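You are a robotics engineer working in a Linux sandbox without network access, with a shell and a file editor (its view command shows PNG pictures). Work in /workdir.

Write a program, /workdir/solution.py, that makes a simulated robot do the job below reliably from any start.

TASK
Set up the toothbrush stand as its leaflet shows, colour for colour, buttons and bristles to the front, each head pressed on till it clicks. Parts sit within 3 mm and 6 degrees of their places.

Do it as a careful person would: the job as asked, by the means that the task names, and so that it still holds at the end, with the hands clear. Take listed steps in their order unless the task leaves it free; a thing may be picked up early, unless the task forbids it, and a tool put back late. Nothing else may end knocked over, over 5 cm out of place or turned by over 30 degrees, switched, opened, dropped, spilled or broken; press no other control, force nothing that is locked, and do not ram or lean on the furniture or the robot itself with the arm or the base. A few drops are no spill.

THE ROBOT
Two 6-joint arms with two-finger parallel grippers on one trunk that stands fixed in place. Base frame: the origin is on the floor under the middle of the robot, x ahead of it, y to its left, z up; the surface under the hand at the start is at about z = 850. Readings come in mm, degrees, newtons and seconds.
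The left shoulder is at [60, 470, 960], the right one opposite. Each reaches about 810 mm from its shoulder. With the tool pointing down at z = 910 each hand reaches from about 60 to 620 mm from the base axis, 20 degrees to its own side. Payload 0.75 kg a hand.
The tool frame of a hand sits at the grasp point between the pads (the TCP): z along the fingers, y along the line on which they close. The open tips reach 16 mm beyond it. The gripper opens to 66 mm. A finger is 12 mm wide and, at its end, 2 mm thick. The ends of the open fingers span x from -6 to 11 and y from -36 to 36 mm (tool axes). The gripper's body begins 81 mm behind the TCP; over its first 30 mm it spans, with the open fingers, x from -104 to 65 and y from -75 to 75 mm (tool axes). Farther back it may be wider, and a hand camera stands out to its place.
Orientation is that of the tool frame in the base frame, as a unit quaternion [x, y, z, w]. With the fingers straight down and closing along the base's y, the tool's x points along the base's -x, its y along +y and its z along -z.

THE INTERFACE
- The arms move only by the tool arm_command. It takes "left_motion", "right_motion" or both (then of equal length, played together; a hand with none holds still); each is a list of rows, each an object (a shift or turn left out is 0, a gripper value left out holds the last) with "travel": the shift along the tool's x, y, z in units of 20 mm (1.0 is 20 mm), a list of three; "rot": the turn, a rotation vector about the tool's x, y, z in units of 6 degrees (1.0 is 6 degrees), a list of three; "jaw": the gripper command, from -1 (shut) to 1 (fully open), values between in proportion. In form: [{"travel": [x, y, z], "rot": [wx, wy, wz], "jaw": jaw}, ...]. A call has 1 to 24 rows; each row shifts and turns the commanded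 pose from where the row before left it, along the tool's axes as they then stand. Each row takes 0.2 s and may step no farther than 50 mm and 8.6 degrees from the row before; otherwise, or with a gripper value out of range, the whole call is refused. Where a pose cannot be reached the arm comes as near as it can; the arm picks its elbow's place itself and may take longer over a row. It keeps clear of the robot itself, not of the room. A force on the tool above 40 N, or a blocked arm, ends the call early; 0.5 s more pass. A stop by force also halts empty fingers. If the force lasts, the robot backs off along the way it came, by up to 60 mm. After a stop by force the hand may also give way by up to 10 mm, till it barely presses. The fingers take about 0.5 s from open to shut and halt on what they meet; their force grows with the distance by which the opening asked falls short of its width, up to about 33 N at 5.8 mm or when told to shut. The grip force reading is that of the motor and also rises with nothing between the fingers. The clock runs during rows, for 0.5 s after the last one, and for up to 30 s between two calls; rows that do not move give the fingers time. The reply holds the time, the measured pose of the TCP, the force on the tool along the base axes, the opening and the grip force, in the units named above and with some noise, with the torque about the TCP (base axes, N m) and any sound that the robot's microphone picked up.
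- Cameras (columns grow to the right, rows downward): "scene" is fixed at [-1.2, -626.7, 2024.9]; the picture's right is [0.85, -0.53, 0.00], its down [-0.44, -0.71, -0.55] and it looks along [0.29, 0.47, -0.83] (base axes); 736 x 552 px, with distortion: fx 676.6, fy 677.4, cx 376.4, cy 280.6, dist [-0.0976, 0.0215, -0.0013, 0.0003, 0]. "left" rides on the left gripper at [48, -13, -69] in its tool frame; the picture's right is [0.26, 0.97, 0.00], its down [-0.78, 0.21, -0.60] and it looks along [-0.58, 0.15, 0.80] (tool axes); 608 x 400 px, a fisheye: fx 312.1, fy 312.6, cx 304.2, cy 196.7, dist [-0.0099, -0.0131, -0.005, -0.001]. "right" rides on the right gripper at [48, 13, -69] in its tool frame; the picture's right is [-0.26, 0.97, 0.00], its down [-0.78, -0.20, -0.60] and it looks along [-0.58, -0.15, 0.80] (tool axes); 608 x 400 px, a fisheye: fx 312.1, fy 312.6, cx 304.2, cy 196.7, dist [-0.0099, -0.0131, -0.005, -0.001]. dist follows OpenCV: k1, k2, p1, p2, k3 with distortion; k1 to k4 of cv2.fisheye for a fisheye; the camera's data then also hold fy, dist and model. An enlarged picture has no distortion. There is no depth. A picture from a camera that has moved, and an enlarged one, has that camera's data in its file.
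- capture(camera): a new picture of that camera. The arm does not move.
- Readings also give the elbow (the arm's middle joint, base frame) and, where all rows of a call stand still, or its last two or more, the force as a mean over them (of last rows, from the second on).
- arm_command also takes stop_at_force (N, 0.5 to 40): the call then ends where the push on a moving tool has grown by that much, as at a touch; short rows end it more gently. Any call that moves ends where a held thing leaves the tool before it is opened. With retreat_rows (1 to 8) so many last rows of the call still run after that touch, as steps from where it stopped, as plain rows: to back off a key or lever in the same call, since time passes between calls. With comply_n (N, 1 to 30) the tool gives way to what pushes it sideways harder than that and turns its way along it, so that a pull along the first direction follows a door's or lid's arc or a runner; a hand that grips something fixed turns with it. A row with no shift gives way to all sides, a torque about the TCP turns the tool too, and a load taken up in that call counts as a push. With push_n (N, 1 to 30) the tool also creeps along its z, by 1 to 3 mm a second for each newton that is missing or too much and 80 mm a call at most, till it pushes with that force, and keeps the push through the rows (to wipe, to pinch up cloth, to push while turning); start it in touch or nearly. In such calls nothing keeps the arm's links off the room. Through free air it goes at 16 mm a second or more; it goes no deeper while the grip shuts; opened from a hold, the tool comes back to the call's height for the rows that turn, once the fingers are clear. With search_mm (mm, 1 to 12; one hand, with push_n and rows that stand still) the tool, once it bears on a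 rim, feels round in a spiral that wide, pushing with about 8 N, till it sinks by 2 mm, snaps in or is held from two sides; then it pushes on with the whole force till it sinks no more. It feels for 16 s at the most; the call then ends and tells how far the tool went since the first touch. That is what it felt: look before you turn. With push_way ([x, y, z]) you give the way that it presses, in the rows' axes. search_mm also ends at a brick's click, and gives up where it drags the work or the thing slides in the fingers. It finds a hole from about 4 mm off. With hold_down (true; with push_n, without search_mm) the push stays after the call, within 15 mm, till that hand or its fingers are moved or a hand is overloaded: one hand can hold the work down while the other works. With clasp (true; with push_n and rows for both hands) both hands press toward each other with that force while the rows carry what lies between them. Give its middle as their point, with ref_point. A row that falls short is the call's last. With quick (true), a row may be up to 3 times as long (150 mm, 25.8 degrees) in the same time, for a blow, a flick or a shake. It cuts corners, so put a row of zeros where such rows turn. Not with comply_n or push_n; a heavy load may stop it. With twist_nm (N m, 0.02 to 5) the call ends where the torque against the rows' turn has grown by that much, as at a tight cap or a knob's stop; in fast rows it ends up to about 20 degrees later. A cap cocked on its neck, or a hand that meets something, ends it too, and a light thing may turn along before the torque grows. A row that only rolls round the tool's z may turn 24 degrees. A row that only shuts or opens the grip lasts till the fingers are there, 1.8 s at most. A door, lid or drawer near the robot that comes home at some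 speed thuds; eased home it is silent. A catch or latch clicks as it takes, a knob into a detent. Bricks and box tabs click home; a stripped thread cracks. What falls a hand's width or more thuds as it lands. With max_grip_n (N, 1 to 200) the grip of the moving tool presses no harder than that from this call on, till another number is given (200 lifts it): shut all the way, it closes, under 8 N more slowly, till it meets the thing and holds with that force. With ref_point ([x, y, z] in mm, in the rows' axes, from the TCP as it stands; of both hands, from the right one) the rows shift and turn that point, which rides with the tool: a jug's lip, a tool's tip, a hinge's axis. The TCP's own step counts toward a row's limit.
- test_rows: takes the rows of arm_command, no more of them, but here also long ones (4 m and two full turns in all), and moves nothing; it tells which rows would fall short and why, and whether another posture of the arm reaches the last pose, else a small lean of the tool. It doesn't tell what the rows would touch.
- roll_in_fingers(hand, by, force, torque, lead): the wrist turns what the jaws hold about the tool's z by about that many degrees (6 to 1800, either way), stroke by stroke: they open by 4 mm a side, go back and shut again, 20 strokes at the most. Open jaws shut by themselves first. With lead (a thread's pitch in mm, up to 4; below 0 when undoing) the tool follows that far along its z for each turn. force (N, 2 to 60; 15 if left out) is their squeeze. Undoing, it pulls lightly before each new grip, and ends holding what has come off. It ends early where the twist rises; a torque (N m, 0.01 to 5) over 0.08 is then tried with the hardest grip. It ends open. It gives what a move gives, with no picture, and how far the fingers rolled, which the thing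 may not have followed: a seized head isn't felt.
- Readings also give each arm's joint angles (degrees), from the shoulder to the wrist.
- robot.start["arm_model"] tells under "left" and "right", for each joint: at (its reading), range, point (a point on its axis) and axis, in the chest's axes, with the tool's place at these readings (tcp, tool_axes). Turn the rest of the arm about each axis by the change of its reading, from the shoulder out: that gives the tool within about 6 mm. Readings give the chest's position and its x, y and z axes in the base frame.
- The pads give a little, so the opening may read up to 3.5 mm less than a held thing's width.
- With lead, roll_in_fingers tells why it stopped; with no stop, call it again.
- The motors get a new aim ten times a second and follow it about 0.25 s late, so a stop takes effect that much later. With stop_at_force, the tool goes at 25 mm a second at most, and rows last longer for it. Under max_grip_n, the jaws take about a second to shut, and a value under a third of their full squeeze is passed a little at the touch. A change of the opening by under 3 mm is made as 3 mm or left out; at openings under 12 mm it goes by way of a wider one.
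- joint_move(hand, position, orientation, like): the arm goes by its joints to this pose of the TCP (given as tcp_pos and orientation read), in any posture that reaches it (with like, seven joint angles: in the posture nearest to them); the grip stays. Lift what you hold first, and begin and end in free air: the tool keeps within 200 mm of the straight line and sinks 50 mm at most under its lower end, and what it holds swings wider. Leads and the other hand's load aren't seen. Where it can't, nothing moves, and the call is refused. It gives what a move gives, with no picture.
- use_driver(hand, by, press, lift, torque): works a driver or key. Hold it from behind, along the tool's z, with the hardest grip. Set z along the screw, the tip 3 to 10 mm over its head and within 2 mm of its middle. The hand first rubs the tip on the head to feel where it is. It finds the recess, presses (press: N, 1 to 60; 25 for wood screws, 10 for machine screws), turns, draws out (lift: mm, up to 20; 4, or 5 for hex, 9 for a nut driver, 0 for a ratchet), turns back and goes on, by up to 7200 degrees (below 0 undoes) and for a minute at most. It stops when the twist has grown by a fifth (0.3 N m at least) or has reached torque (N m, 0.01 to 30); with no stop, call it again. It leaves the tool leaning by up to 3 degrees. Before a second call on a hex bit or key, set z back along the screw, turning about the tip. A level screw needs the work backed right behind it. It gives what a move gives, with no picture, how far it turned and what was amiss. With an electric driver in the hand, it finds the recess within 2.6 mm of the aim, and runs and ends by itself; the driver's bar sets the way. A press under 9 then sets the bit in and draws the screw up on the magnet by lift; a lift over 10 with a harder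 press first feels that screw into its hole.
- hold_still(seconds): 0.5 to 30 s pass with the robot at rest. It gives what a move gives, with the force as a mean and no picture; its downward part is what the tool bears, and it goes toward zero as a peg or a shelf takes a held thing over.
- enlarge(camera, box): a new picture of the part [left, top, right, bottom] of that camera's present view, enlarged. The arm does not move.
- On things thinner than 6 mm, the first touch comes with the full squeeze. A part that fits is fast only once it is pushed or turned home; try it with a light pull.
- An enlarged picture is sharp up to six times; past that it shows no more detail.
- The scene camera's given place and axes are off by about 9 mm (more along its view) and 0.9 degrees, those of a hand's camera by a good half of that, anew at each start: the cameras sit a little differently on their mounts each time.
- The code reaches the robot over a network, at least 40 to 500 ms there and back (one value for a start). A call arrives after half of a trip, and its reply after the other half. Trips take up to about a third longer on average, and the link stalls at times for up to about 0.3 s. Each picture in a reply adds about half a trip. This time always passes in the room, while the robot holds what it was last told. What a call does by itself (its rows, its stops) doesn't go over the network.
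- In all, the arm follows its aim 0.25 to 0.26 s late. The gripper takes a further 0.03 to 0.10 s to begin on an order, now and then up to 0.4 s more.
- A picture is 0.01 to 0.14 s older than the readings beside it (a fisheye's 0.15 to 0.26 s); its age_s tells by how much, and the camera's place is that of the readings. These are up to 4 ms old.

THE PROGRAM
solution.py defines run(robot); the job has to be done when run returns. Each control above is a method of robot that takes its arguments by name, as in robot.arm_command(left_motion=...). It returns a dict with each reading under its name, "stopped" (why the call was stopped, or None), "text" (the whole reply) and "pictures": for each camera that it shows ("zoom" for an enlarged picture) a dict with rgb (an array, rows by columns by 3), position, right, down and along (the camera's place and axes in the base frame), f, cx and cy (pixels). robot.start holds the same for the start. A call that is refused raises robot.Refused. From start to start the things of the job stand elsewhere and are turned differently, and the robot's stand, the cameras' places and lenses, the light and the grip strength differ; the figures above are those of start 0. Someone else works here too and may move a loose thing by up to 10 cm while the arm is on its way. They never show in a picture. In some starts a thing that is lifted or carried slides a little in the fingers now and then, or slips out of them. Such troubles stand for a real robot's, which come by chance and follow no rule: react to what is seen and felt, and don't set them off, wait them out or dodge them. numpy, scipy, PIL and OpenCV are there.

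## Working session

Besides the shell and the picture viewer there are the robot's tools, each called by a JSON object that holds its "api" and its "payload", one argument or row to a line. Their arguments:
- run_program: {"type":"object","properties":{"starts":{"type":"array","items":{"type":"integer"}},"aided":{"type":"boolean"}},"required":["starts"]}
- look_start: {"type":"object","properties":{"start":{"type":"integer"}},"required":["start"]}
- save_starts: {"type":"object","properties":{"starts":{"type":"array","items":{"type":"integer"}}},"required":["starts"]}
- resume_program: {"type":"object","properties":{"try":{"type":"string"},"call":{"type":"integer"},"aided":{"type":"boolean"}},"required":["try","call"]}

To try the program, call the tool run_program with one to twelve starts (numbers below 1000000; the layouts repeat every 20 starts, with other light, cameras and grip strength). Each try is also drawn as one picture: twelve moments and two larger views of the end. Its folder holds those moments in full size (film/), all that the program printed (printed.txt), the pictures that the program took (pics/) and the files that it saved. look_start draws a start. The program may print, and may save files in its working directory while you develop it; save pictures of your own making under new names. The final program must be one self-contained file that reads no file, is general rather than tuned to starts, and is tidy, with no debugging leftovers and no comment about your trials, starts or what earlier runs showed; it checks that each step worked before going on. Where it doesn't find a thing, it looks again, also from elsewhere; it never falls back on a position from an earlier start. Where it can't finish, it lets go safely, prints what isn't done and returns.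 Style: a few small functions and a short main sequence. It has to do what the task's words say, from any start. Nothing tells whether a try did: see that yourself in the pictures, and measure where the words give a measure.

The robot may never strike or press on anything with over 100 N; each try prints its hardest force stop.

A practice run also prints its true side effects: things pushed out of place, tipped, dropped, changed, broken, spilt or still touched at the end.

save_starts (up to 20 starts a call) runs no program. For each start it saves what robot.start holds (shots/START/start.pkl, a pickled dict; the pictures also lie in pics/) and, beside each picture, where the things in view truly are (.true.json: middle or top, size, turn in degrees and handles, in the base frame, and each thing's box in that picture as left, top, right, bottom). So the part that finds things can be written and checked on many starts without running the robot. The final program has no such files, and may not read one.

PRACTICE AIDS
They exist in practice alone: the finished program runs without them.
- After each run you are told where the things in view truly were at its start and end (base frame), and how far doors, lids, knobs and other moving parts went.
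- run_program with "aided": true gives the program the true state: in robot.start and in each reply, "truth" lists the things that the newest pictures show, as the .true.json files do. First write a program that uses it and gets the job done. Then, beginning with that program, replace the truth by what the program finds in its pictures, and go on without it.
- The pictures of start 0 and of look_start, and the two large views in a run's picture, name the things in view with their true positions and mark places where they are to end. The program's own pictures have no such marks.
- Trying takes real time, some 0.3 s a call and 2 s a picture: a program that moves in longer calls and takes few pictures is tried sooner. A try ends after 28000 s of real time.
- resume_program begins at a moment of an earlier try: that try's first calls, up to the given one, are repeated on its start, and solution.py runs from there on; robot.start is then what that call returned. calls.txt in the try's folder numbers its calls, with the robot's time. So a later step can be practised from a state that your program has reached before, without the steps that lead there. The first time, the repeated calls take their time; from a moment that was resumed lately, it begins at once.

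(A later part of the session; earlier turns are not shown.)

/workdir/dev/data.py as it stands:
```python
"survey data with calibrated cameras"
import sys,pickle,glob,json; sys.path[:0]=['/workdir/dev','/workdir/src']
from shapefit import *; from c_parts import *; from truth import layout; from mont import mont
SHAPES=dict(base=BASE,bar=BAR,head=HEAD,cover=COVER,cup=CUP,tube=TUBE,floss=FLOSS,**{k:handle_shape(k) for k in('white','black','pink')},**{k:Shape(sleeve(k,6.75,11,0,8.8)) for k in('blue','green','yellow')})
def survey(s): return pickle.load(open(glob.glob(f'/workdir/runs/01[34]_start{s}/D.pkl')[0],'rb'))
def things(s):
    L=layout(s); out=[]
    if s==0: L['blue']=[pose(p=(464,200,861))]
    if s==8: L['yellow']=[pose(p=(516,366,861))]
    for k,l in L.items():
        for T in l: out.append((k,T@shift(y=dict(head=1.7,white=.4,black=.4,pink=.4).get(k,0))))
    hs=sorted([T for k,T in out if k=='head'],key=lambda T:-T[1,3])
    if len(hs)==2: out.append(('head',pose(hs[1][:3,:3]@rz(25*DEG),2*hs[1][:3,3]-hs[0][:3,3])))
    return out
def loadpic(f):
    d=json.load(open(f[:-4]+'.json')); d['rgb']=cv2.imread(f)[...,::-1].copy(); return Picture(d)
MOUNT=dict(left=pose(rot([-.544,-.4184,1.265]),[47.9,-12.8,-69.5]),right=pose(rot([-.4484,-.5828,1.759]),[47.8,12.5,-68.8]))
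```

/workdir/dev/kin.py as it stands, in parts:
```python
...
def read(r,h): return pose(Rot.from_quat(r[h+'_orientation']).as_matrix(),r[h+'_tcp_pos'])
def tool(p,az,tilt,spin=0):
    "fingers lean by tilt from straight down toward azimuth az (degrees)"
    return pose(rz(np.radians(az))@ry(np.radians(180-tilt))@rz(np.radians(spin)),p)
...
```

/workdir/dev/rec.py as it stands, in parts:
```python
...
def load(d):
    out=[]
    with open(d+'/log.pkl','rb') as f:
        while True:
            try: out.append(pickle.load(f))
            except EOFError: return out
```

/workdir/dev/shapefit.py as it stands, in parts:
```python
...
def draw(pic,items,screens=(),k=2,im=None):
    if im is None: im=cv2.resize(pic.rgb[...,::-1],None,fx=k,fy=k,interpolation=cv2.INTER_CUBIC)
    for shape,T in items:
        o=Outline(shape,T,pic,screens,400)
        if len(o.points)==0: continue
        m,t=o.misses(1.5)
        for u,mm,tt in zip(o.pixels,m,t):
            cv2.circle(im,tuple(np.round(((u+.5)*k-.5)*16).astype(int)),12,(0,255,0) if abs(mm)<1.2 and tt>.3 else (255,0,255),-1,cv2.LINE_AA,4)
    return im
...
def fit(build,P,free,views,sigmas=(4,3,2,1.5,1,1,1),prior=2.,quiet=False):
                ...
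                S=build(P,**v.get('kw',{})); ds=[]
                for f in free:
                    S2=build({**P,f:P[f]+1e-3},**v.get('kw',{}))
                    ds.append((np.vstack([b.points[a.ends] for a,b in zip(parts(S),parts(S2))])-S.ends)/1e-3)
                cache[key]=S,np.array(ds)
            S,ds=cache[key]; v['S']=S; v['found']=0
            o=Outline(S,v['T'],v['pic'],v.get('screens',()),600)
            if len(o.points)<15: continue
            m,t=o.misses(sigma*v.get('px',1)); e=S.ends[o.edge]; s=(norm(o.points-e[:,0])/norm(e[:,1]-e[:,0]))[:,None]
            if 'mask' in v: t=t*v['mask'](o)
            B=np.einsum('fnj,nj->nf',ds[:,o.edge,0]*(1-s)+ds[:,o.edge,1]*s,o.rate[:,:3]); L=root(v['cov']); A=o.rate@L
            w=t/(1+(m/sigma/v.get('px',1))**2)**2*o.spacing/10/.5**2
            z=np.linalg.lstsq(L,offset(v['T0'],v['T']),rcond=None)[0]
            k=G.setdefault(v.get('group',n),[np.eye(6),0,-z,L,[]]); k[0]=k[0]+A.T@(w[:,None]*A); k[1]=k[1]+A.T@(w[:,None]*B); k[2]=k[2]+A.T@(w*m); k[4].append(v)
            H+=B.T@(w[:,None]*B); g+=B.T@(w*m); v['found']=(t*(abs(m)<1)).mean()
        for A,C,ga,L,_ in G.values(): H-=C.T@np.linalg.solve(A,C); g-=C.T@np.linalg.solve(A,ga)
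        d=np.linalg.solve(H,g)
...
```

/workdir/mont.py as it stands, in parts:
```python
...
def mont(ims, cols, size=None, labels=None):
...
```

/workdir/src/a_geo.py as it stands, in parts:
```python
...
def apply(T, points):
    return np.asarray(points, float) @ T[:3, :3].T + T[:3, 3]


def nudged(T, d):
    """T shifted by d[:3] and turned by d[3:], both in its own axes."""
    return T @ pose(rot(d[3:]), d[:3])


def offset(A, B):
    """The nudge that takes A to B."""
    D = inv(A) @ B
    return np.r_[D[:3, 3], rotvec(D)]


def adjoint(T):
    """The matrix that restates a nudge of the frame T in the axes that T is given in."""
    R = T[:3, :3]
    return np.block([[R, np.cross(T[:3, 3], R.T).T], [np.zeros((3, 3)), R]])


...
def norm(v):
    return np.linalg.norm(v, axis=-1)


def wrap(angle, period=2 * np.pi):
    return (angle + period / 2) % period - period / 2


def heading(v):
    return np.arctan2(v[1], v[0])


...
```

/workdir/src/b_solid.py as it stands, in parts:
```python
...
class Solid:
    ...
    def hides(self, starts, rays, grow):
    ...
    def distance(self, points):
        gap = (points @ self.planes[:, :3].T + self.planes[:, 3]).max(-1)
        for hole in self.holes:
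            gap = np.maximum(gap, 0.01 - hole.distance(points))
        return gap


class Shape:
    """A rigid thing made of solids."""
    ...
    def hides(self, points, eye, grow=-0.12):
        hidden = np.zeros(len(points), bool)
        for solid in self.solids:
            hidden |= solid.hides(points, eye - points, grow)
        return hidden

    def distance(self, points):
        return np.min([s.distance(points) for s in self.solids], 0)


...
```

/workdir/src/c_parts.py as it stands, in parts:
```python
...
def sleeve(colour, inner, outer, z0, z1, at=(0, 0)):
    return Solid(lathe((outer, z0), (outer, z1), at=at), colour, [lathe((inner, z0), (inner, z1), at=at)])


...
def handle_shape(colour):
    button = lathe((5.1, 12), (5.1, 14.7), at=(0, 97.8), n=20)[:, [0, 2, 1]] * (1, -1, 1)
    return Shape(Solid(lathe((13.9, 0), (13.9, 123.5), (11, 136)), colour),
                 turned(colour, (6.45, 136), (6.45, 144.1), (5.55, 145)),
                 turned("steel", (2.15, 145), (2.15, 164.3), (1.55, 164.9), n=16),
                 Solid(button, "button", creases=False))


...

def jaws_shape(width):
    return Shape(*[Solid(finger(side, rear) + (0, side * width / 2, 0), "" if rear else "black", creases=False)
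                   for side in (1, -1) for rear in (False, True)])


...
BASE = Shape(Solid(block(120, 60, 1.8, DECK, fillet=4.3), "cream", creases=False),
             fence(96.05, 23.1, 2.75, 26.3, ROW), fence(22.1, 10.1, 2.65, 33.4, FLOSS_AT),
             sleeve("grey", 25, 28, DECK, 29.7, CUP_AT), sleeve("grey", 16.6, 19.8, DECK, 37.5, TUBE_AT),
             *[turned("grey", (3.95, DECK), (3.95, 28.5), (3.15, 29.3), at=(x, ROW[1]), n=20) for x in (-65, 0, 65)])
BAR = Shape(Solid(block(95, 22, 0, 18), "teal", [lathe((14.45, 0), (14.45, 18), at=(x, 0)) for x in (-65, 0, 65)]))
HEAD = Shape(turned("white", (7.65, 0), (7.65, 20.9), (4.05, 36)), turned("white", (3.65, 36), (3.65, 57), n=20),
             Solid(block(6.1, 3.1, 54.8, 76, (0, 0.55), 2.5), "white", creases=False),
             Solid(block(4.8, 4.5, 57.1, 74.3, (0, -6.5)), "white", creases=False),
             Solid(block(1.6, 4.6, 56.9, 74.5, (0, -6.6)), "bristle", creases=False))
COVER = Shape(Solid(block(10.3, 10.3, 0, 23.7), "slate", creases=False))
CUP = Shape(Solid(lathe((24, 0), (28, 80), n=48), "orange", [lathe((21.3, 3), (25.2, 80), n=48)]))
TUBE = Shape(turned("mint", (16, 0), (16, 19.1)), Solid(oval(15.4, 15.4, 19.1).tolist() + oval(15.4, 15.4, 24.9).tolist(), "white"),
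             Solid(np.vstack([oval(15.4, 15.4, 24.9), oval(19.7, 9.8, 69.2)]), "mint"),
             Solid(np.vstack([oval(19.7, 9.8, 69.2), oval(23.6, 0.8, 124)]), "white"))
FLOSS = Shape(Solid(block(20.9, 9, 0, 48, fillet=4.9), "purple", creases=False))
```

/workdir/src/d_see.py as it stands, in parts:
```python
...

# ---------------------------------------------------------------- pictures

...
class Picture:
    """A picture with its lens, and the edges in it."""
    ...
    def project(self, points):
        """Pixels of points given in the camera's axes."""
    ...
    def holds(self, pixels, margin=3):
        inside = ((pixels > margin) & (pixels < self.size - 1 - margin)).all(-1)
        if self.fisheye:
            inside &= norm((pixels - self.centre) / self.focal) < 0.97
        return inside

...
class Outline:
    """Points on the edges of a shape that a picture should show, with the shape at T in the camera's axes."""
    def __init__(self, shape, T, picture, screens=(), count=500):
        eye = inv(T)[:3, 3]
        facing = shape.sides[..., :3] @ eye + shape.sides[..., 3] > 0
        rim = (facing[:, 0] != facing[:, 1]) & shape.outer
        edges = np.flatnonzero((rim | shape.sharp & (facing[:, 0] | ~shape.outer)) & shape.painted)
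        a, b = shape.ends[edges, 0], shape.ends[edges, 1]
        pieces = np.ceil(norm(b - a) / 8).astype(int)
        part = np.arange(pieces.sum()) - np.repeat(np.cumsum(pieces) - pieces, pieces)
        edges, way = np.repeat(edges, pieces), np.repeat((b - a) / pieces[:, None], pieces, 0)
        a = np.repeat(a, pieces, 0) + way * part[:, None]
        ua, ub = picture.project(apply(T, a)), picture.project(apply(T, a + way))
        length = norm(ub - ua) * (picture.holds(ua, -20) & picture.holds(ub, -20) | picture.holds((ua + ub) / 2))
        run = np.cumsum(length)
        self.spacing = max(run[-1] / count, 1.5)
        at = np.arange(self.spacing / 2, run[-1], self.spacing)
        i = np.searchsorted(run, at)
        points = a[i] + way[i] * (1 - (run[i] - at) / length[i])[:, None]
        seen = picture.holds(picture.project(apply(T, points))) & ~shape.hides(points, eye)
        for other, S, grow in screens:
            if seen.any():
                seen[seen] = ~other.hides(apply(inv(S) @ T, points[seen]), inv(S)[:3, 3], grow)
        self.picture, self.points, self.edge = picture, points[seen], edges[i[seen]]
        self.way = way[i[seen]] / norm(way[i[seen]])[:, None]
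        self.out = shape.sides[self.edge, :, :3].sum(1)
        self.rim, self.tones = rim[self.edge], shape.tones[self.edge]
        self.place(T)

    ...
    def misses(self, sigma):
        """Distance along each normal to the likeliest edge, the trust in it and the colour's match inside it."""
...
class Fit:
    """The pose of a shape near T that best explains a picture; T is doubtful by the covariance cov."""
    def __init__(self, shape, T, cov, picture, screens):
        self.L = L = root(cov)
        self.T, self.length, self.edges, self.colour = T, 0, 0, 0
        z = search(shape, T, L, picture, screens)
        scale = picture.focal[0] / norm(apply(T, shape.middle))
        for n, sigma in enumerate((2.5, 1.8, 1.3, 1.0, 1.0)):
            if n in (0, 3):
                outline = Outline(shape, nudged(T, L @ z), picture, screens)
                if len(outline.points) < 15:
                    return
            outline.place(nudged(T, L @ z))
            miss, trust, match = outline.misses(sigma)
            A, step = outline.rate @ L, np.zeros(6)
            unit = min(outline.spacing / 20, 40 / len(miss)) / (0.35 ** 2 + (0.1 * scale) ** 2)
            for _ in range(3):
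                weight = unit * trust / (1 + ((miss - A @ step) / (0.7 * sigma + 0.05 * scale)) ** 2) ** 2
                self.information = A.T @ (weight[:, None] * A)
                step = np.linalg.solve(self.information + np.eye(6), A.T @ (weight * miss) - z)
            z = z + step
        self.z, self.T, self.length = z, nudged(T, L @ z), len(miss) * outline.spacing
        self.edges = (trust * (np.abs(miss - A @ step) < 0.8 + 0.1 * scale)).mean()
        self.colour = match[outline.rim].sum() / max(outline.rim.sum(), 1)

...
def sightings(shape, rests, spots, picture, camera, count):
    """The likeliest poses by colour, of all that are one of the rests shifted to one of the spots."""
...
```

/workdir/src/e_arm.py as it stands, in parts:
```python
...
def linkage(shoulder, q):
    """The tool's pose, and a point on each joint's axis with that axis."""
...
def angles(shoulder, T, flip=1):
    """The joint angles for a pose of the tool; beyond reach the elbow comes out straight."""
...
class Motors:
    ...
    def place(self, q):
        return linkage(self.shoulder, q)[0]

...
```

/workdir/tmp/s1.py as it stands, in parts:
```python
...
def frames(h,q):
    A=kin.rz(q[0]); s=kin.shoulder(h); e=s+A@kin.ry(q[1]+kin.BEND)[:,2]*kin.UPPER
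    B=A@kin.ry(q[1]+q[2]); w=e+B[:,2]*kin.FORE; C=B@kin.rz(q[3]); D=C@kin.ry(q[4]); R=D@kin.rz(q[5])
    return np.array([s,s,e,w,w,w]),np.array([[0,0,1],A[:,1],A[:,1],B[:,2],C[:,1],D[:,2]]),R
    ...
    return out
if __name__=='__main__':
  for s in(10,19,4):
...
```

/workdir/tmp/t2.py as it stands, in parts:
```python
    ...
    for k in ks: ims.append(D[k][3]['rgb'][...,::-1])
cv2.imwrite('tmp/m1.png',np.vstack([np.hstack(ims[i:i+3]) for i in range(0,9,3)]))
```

```bash
cd /workdir && python3 - <<'E'
s=open('src/c_parts.py').read()
s+='''

class Kind:
    """A sort of part: its shape, the turn after which it looks the same (0 if any), and how finely to try turns."""

    def __init__(self, shape, period, tries, level=TABLE + 4):
        self.shape, self.period, self.tries, self.level = shape, period * DEG, tries, level


KINDS = {"base": Kind(BASE, 360, 24, TABLE), "bar": Kind(BAR, 180, 15), "cup": Kind(CUP, 0, 1),
         "tube": Kind(TUBE, 180, 6), "floss": Kind(FLOSS, 180, 6), "cover": Kind(COVER, 90, 3), "head": Kind(HEAD, 360, 6),
         **{f"{c} handle": Kind(handle_shape(c), 360, 1) for c in ("white", "black", "pink")},
         **{f"{c} ring": Kind(Shape(sleeve(c, 6.75, 11, 0, 8.8)), 0, 1, TABLE + 10) for c in ("blue", "yellow", "green")}}
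'''
s=s.replace('def jaws_shape(width):','@functools.lru_cache(8)\ndef jaws_shape(width):')
open('src/c_parts.py','w').write(s)
E
cat > src/f_world.py <<'E'
from e_arm import *  # DEV

# ---------------------------------------------------------------- what is known, and how well

def doubt(mm, degrees):
    return np.r_[np.broadcast_to(mm, 3), np.broadcast_to(degrees, 3) * DEG]


class Belief:
    """The joint covariance of all frames: a Kalman filter that calibrates the arms while it places the parts."""

    def __init__(self, size):
        self.frames, self.cov = [], np.zeros((6 * size, 6 * size))

    def absorb(self, fit, J):
        gain = self.cov @ J.T @ np.linalg.inv(fit.L).T
        self.cov -= gain @ (np.eye(6) - np.linalg.inv(fit.information + np.eye(6))) @ gain.T
        self.cov = (self.cov + self.cov.T) / 2
        for frame in self.frames:
            frame.correct(gain[frame.slot] @ fit.z)


class Frame:
    """A pose relative to a parent frame, or to the room."""

    def __init__(self, belief, parent=None, local=np.eye(4), spread=np.zeros(6)):
        self.belief, self.slot = belief, slice(6 * len(belief.frames), 6 * len(belief.frames) + 6)
        belief.frames.append(self)
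        self.reset(parent, local, spread)

    def reset(self, parent, local, spread):
        self.parent, self.local = parent, local
        self.forget(0, spread)

    def forget(self, keep, spread):
        self.belief.cov[self.slot] *= keep
        self.belief.cov[:, self.slot] *= keep
        self.belief.cov[self.slot, self.slot] += np.diag(spread ** 2)

    def loosen(self, mm, degrees):
        self.forget(1, doubt(mm, degrees))

    def correct(self, d):
        self.local = nudged(self.local, d)

    @property
    def pose(self):
        return self.parent.pose @ self.local if self.parent else self.local

    def twists(self):
        return adjoint(self.pose)

    def sway(self):
        """How the frame moves in the room with each of the belief's unknowns."""
        J = self.parent.sway() if self.parent else np.zeros((6, len(self.belief.cov)))
        J[:, self.slot] = self.twists()
        return J

    def against(self, other):
        """How the frame moves, in its own axes, as seen from another."""
        return adjoint(inv(self.pose)) @ (self.sway() - (other.sway() if other else 0))

    def spread(self, other):
        J = self.against(other)
        return np.sqrt(np.diag(J @ self.belief.cov @ J.T).clip(0))

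    def attach(self, parent):
        """Go with another parent from now on."""
        J, T, cov = self.against(parent), self.pose, self.belief.cov
        cov[self.slot] = J @ cov
        cov[:, self.slot] = cov @ J.T
        self.parent, self.local = parent, inv(parent.pose) @ T if parent else T


class Chain(Frame):
    """An arm's links, whose joints stand off their readings by unknown angles."""

    def __init__(self, belief, motors):
        super().__init__(belief, spread=np.array([1.2, 0.4, 0.4, 3.0, 1.8, 3.5]) * DEG)
        self.motors, self.errors = motors, np.zeros(6)

    def correct(self, d):
        self.errors = self.errors + d

    @property
    def pose(self):
        return self.motors.place(self.motors.q + self.errors)

    def twists(self):
        _, points, axes = linkage(self.motors.shoulder, self.motors.q + self.errors)
        return np.c_[np.cross(points, axes), axes].T


class Thing(Frame):
    def __init__(self, belief, name, kind):
        super().__init__(belief)
        self.name, self.kind, self.shape = name, kind, kind.shape
        self.known, self.placed, self.turn_known = False, False, False

    @property
    def middle(self):
        return apply(self.pose, self.shape.middle)


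class Arm(Motors):
    """An arm as it truly stands."""

    def __init__(self, robot, hand, belief):
        super().__init__(robot, hand)
        self.mount = inv(self.read) @ Picture(robot.start["pictures"][hand]).place
        self.chain = Chain(belief, self)
        self.tool = Frame(belief, self.chain, spread=SLACK)
        self.camera = Frame(belief, self.tool, self.mount, doubt(3.5, 0.45))
        self.held = None

    def update(self, reply):
        """Take in new readings; the error that the model doesn't explain changes as the arm travels."""
        before = self.read
        self.note(reply)
        keep = np.exp(-norm(offset(before, self.read) * (1, 1, 1, 200, 200, 200)) / 500)
        self.tool.local = nudged(np.eye(4), keep * offset(np.eye(4), self.tool.local))
        self.tool.forget(keep, np.sqrt(1 - keep ** 2) * SLACK)

    def joints(self, T):
        """The readings at which the tool truly is at T."""
        return angles(self.shoulder, T @ inv(self.tool.local)) - self.chain.errors

    def truly(self, q):
        return self.place(q + self.chain.errors) @ self.tool.local


SLACK = doubt(1.0, 0.25)
ROOM = np.array([[225, -640], [690, 560]])


class View:
    """A picture from a hand's camera, and the fitting of things to it."""

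    def __init__(self, arm, things, data):
        self.arm, self.things, self.picture = arm, things, Picture(data)
        self.lens = inv(arm.read @ arm.mount) @ self.picture.place
        self.jaws = jaws_shape(round(arm.width, 1))

    @property
    def pose(self):
        return self.arm.camera.pose @ self.lens

    def screens(self, thing):
        """What may stand between the camera and a thing."""
        camera = inv(self.pose)
        screens = [(self.jaws, camera @ self.arm.tool.pose, 0.8 + norm(self.arm.camera.spread(self.arm.tool)[:3]))]
        at = apply(camera, thing.middle)
        for other in self.things:
            there = apply(camera, other.middle)
            apart = np.arccos(np.clip(at @ there / norm(at) / norm(there), -1, 1))
            if other is not thing and other.known and apart < 1.5 * (thing.shape.radius / norm(at) + other.shape.radius / norm(there)):
                screens.append((other.shape, camera @ other.pose, -0.3))
        return screens

    def fit(self, thing, screens=None):
        J = thing.against(self.arm.camera)
        cov = J @ thing.belief.cov @ J.T + np.diag(doubt(0.12, 0.1) ** 2)
        fit = Fit(thing.shape, inv(self.pose) @ thing.pose, cov, self.picture, self.screens(thing) if screens is None else screens)
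        return fit, J

    def track(self, thing):
        """True if the thing is about where it was thought to be, False if it isn't, None if the view can't tell."""
        at = apply(inv(self.pose), thing.middle)
        margin = -self.picture.focal[0] * thing.shape.radius / norm(at)
        if norm(at) > 520 or not self.picture.holds(self.picture.project(at), margin) and norm(at) > 200:
            return None
        fit, J = self.fit(thing)
        note("track", self, thing, fit)  # DEV
        if fit.length < 40:
            return None
        if fit.quality > 0.5 and norm(fit.z) < 6:
            thing.belief.absorb(fit, J)
            return True
        return False if fit.quality < 0.35 or fit.length > 150 else None

    def find(self, thing):
        """Search the whole view for a thing that stands upright."""
        kind, shape = thing.kind, thing.shape
        step = np.clip(np.ptp(shape.solids[0].points, axis=0)[:2].min() / 7, 3, 10)
        spots = np.mgrid[ROOM[0, 0]:ROOM[1, 0]:step, ROOM[0, 1]:ROOM[1, 1]:step, :1].reshape(3, -1).T
        spots = spots[norm(spots[:, :2] - self.pose[:2, 3]) < 330]
        for other in self.things:
            if other.known and other is not thing:
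                spots = spots[other.shape.solids[0].distance(apply(inv(other.pose), spots + (0, 0, kind.level + 4))) > 4]
        rests = [pose(rz(kind.period * k / kind.tries - np.pi / 2), (0, 0, kind.level)) for k in range(kind.tries)]
        spread = doubt((step, step, 0.3 if shape is BASE else 2.5), (0.2, 0.2, 10 if kind.period else 0))
        best = None
        for T in sightings(shape, rests, spots, self.picture, self.pose, 4):
            thing.reset(None, T, spread)
            fit, _ = self.fit(thing)
            note("find", self, thing, fit)  # DEV
            if fit.length > 40 and fit.quality > (best[0] if best else 0.6):
                best = fit.quality, T
        if best:
            thing.reset(None, best[1], spread)
            thing.belief.absorb(*self.fit(thing))
            thing.known, thing.turn_known = True, False
        return bool(best)

    def find_turn(self, thing):
        """Try a thing at every turn about its axis; true if one stands out."""
        count = 2 if thing.shape is BASE else round(thing.kind.period / (10 * DEG))
        turns = np.arange(count) * thing.kind.period / max(count, 1)
        poses = np.array([inv(self.pose) @ thing.pose @ pose(rz(a)) for a in turns])
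        screens, scores = self.screens(thing), []
        for T in poses:
            outline = Outline(thing.shape, T, self.picture, screens)
            miss, trust, match = outline.misses(1.5) if len(outline.points) else np.zeros((3, 1))
            scores.append(outline.spacing * (trust * (0.5 + 0.5 * match) * np.exp(-(miss / 1.5) ** 2) - 0.3).sum())
        scores = np.array(scores)
        best = scores.argmax()
        rivals = np.abs(wrap(turns - turns[best], thing.kind.period)) > 25 * DEG
        return turns[best], scores[best] - scores[rivals].max(), scores[best]
E
cat > dev/hooks.py <<'E'
import builtins
LOG=[]
def note(*a): LOG.append(a)
builtins.note=note
E
cat > tmp/w1.py <<'E'
import sys,time; sys.path[:0]=['/workdir/dev']
import hooks
from data import *; from f_world import *
NAMES=['base','bar','cup','tube','floss','white handle','black handle','pink handle','blue ring','yellow ring','green ring']+['head']*3+['cover']*3
def one(s,show=False):
    D=survey(s)[:-1]
    class R: start={**D[0][2],'pictures':{}}
    B=Belief(24); arms={}
    for h in('left','right'):
        d=[x for x in D if x[0]==h][0]; R.start={**d[2],'pictures':{h:d[3]}}; arms[h]=Arm(R,h,B)
    th=[Thing(B,n,KINDS[n]) for n in NAMES]; truth=things(s); t0=time.time(); ims=[]
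    def err(t,T=None):
        T=t.pose if T is None else T
        c=[U for k,U in truth if k==t.name.split()[0]]; U=min(c,key=lambda U:norm(U[:3,3]-T[:3,3]))
        return T[:3,3]-U[:3,3],wrap(heading(T[:,0])-heading(U[:,0]),t.kind.period)/DEG if t.kind.period else 0
    stats=[]
    for h,q,r,p in D:
        a=arms[h]; a.update(r); v=View(a,th,p); hooks.LOG.clear()
        for t in th:
            if t.known: v.track(t)
        for t in th:
            if not t.known:
                if v.find(t) and t.name=='base':
                    turn,margin,sc=v.find_turn(t)
                    if turn: t.local=t.local@pose(rz(turn))
        for tag,_,t,f in hooks.LOG:
            if f.length: stats.append((tag,t.name,norm(err(t,v.pose@f.T)[0]),f.edges,f.colour,f.length,norm(f.z)))
        if show: ims.append(draw(v.picture,[(t.shape,inv(v.pose)@t.pose) for t in th if t.known],[(v.jaws,inv(v.pose)@a.tool.pose,1)],k=1))
    print(s,'%.0fs'%(time.time()-t0),' '.join(f'{t.name}:'+('%.0f/%.0f'%(norm(err(t)[0]),err(t)[1]) if t.known else '--') for t in th if not t.known or norm(err(t)[0])>4 or (abs(err(t)[1])>8 and t.name[-4:] not in('ndle','head'))),flush=True)
    if show: cv2.imwrite('tmp/m1.png',mont(ims,3,608))
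    return stats
if __name__=='__main__':
    S=[]
    for s in map(int,sys.argv[1:]): S+=one(s,len(sys.argv)==2)
    pickle.dump(S,open(f'tmp/stats{sys.argv[1]}.pkl','wb'))
E
sed -i 's/m,t=o.misses(1.5)/m,t,_=o.misses(1.5)/; s/m,t=o.misses(sigma/m,t,_=o.misses(sigma/' dev/shapefit.py
export OMP_NUM_THREADS=1 OPENBLAS_NUM_THREADS=1; python3 tmp/w1.py 11
```

```text
Traceback (most recent call last):
  File "/workdir/tmp/w1.py", line 34, in <module>
    for s in map(int,sys.argv[1:]): S+=one(s,len(sys.argv)==2)
                                       ~~~^^^^^^^^^^^^^^^^^^^^
  File "/workdir/tmp/w1.py", line 10, in one
    d=[x for x in D if x[0]==h][0]; R.start={**d[2],'pictures':{h:d[3]}}; arms[h]=Arm(R,h,B)
                                                                                  ~~~^^^^^^^
  File "/workdir/src/f_world.py", line 109, in __init__
    super().__init__(robot, hand)
    ~~~~~~~~~~~~~~~~^^^^^^^^^^^^^
  File "/workdir/src/e_arm.py", line 45, in __init__
    self.note(robot.start)
    ~~~~~~~~~^^^^^^^^^^^^^
  File "/workdir/src/e_arm.py", line 50, in note
    self.read = pose(Rotation.from_quat(reading["orientation"]).as_matrix(), reading["tcp_pos"])
                                        ~~~~~~~^^^^^^^^^^^^^^^
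KeyError: 'orientation'
```

```bash
cd /workdir && cat runs/014_start11/solution.py; python3 -c "
import pickle; D=pickle.load(open('runs/014_start11/D.pkl','rb')); print(D[0][2].keys(), D[0][1]); print({k:v for k,v in D[0][3].items() if k!='rgb'})"
```

```text
import sys,pickle; sys.path[:0]=['/workdir/dev']
import numpy as np, kin
def run(robot):
    D=[]
    def go(h,T):
        return robot.joint_move(hand=h,position=list(T[:3,3]),orientation=list(kin.Rot.from_matrix(T[:3,:3]).as_quat()))
    def park(h,s): go(h,kin.tool([250,s*480,1200],0,0))
    park('right',-1)
    for h,s in(('left',1),('right',-1)):
        for x,y,z,az,tilt in((330,430,1200,-10,0),(330,270,1200,0,0),(340,130,1150,-25,15),(350,40,1120,-30,25),(400,130,1170,-60,10),(440,330,1180,-90,0)):
            T=kin.tool([x,s*y,z],s*az,tilt)
            try: go(h,T)
            except robot.Refused as e: print(h,x,y,str(e)[:80]); continue
            r=robot.capture(camera=h); p=r.pop('pictures')[h]; r={k:v for k,v in r.items() if k not in(h,'truth')}
            D.append((h,kin.ik(h,T),r,p))
        park(h,s)
    r=robot.capture(camera='scene'); D.append(('scene',None,None,r['pictures']['scene']))
    pickle.dump(D,open('D.pkl','wb'))
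dict_keys(['stopped', 'text', 'taken']) [-1.47078355e-01 -1.81151419e-01  1.28898505e+00 -3.75731271e-18
  2.03375902e+00  2.74545698e-02]
{'position': array([ 286.6,  424.7, 1262.2]), 'right': array([-0.0902,  0.9959,  0.0052]), 'down': array([0.8191, 0.0712, 0.5692]), 'along': array([ 0.5665,  0.0557, -0.8222]), 'f': 312.1, 'cx': 304.2, 'cy': 196.7, 'fy': 312.6, 'dist': array([-0.0099, -0.0131, -0.005 , -0.001 ]), 'model': 'fisheye', 'age_s': 0.188}
```

```bash
cd /workdir && python3 - <<'E'
s=open('tmp/w1.py').read()
s=s.replace("    D=survey(s)[:-1]\n","""    D=survey(s)[:-1]
    for h,q,r,p in D:
        T=Picture(p).place@inv(MOUNT[h]); r.update({h+'_orientation':Rotation.from_matrix(T[:3,:3]).as_quat(),h+'_tcp_pos':T[:3,3],h+'_joint angles':[1]*7,h+'_gripper_width':66,h+'_force':[0,0,0]})
""")
open('tmp/w1.py','w').write(s)
E
export OMP_NUM_THREADS=1 OPENBLAS_NUM_THREADS=1; python3 tmp/w1.py 11
```

```text
11 15s base:57/80 bar:67/-10 cup:79/0 tube:-- floss:68/9 white handle:-- black handle:-- pink handle:-- blue ring:34/0 yellow ring:50/0 green ring:62/0 head:87/132 head:62/17 head:70/10 cover:100/-28 cover:345/27 cover:146/19
```

View /workdir/tmp/m1.png

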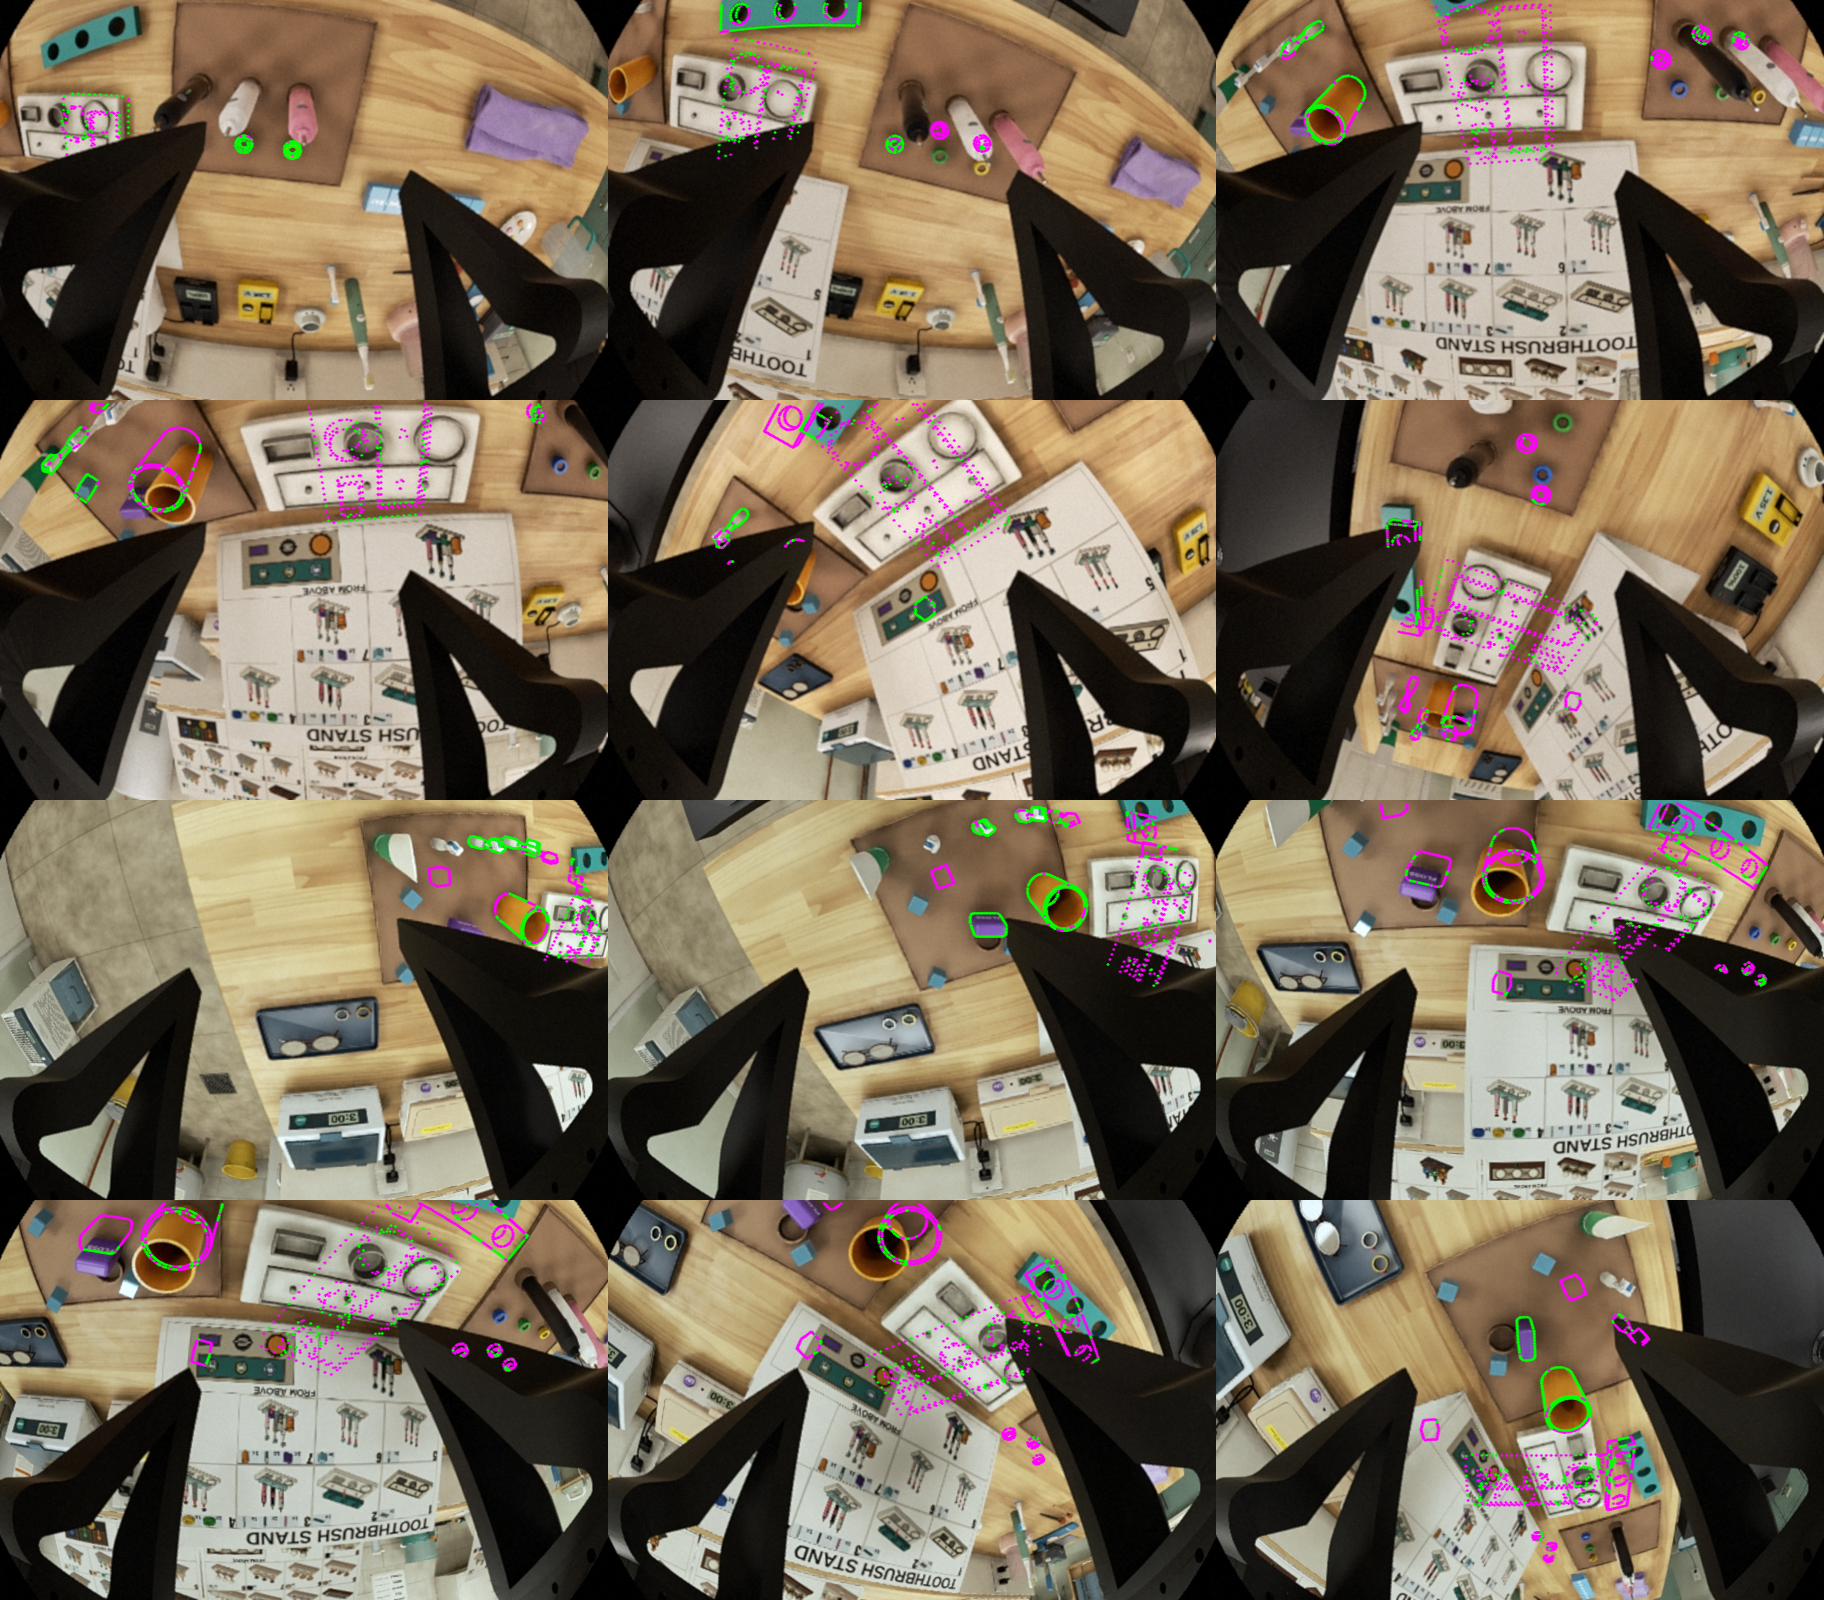

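```bash
cd /workdir && python3 -c "
import pickle
for x in pickle.load(open('tmp/stats11.pkl','rb'))[:45]: print(x[0],x[1],*['%.2f'%v for v in x[2:]])"
```

```text
find base 102.23 0.37 0.64 110.90 3.63
find base 109.65 0.41 0.86 86.42 3.53
find base 67.14 0.68 0.91 122.87 4.72
find base 109.11 0.32 0.75 113.74 5.59
find yellow ring 51.56 0.88 0.96 123.00 0.21
find green ring 65.25 0.85 0.99 121.50 0.68
track base 57.03 0.30 0.69 816.39 3.74
track yellow ring 30.50 0.49 0.57 63.00 7.60
track green ring 76.84 0.45 0.02 114.00 4.89
find bar 69.17 0.72 0.93 420.27 5.12
find white handle 16.32 0.40 0.96 270.00 1.83
find white handle 321.73 0.19 0.72 120.00 4.05
find white handle 332.53 0.30 0.81 238.50 2.33
find pink handle 6.70 0.40 0.81 211.50 0.64
find blue ring 35.25 0.63 0.96 121.50 0.38
find head 135.31 0.40 0.80 124.50 2.20
find head 414.90 0.22 0.79 129.00 1.39
find head 134.82 0.35 0.80 133.50 0.57
find head 134.34 0.33 0.86 135.00 2.62
find head 135.31 0.40 0.80 124.50 2.20
find head 414.90 0.22 0.79 129.00 1.39
find head 134.82 0.35 0.80 133.50 0.57
find head 134.34 0.33 0.86 135.00 2.62
find head 135.31 0.40 0.80 124.50 2.20
find head 414.90 0.22 0.79 129.00 1.39
find head 134.82 0.35 0.80 133.50 0.57
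find head 134.34 0.33 0.86 135.00 2.62
track base 58.59 0.15 0.67 2545.01 2.20
track blue ring 46.54 0.22 0.00 121.50 2.34
track yellow ring 53.80 0.36 0.02 108.00 1.88
track green ring 70.12 0.31 0.01 118.50 4.63
find cup 81.65 0.68 0.64 265.50 0.94
find cup 79.18 0.67 0.63 273.00 2.98
find white handle 52.42 0.39 0.87 303.00 1.91
find white handle 321.56 0.27 0.88 268.50 2.49
find white handle 261.36 0.17 0.88 165.00 5.46
find white handle 256.26 0.20 0.99 90.00 2.94
find black handle 36.57 0.51 0.59 336.00 2.37
find head 450.25 0.17 0.80 120.00 3.57
find head 416.58 0.14 1.00 63.00 0.78
find head 215.52 0.26 0.40 96.00 2.02
find head 89.31 0.65 0.81 159.00 0.69
find head 447.06 0.13 0.79 124.50 3.09
find head 421.41 0.15 0.99 87.00 1.70
find head 447.06 0.13 0.79 124.50 3.09
```

```bash
cd /workdir && python3 - <<'E'
s=open('src/d_see.py').read()
s=s.replace('''        length = norm(ub - ua) * (picture.holds(ua, -20) & picture.holds(ub, -20) | picture.holds((ua + ub) / 2))
''','''        near = picture.holds(ua, -20) & picture.holds(ub, -20) | picture.holds((ua + ub) / 2)
        length = norm(ub - ua) * near
''')
s=s.replace('''        seen = picture.holds(picture.project(apply(T, points))) & ~shape.hides(points, eye)
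''','''        bare = ~shape.hides(points, eye)
        seen = bare & picture.holds(picture.project(apply(T, points)))
''')
s=s.replace('''        self.picture, self.points, self.edge =''','''        self.share = seen.sum() / max(bare.sum(), 1) * (norm(way) @ near) / norm(way).sum()
        self.picture, self.points, self.edge =''')
s=s.replace("self.T, self.length, self.edges, self.colour = T, 0, 0, 0","self.T, self.length, self.share, self.edges, self.colour = T, 0, 0, 0, 0")
s=s.replace("self.z, self.T, self.length = z, nudged(T, L @ z), len(miss) * outline.spacing","self.z, self.T, self.length, self.share = z, nudged(T, L @ z), len(miss) * outline.spacing, outline.share")
open('src/d_see.py','w').write(s)
s=open('src/f_world.py').read()
s=s.replace("if fit.length > 40 and fit.quality > (best[0] if best else 0.6):","if fit.share > 0.7 and fit.quality > (best[0] if best else 0.6):")
s=s.replace('''        for T in sightings(shape, rests, spots, self.picture, self.pose, 4):
''','''        tries = sightings(shape, rests, spots, self.picture, self.pose, 4)
        for T in tries + [T @ pose(rz(np.pi)) for T in tries if shape is BASE]:
''')
open('src/f_world.py','w').write(s)
s=open('tmp/w1.py').read()
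s=s.replace("    for h,q,r,p in D:\n        a=arms","    n=len(D)//2; order=[2,3,4,1,0,5] if n==6 else [2,3,1,0]\n    for h,q,r,p in [D[k] for k in order]+[D[n+k] for k in order]:\n        a=arms")
s=s.replace("""            if not t.known:
                if v.find(t) and t.name=='base':
                    turn,margin,sc=v.find_turn(t)
                    if turn: t.local=t.local@pose(rz(turn))""","""            if not t.known and (t is th[0] or th[0].known and (h=='left')==(t.name=='bar' or ' ' in t.name)): v.find(t)""")
s=s.replace("f.length,norm(f.z))","f.length,norm(f.z),f.share)")
open('tmp/w1.py','w').write(s)
E
sed -n 1,12p runs/013_start1/solution.py | grep for; export OMP_NUM_THREADS=1 OPENBLAS_NUM_THREADS=1; python3 tmp/w1.py 11
```

```text
    for h,s in(('left',1),('right',-1)):
        for x,y,z,az,tilt in((330,430,1200,-10,0),(330,270,1200,0,0),(330,110,1180,-10,0),(330,40,1150,0,5),(400,130,1170,-60,10),(440,330,1180,-90,0)):
11 12s base:6/-1 bar:6/-0 cup:5/0 tube:-- white handle:11/-3 black handle:10/27 pink handle:-- blue ring:10/0 yellow ring:13/0 green ring:11/0
```

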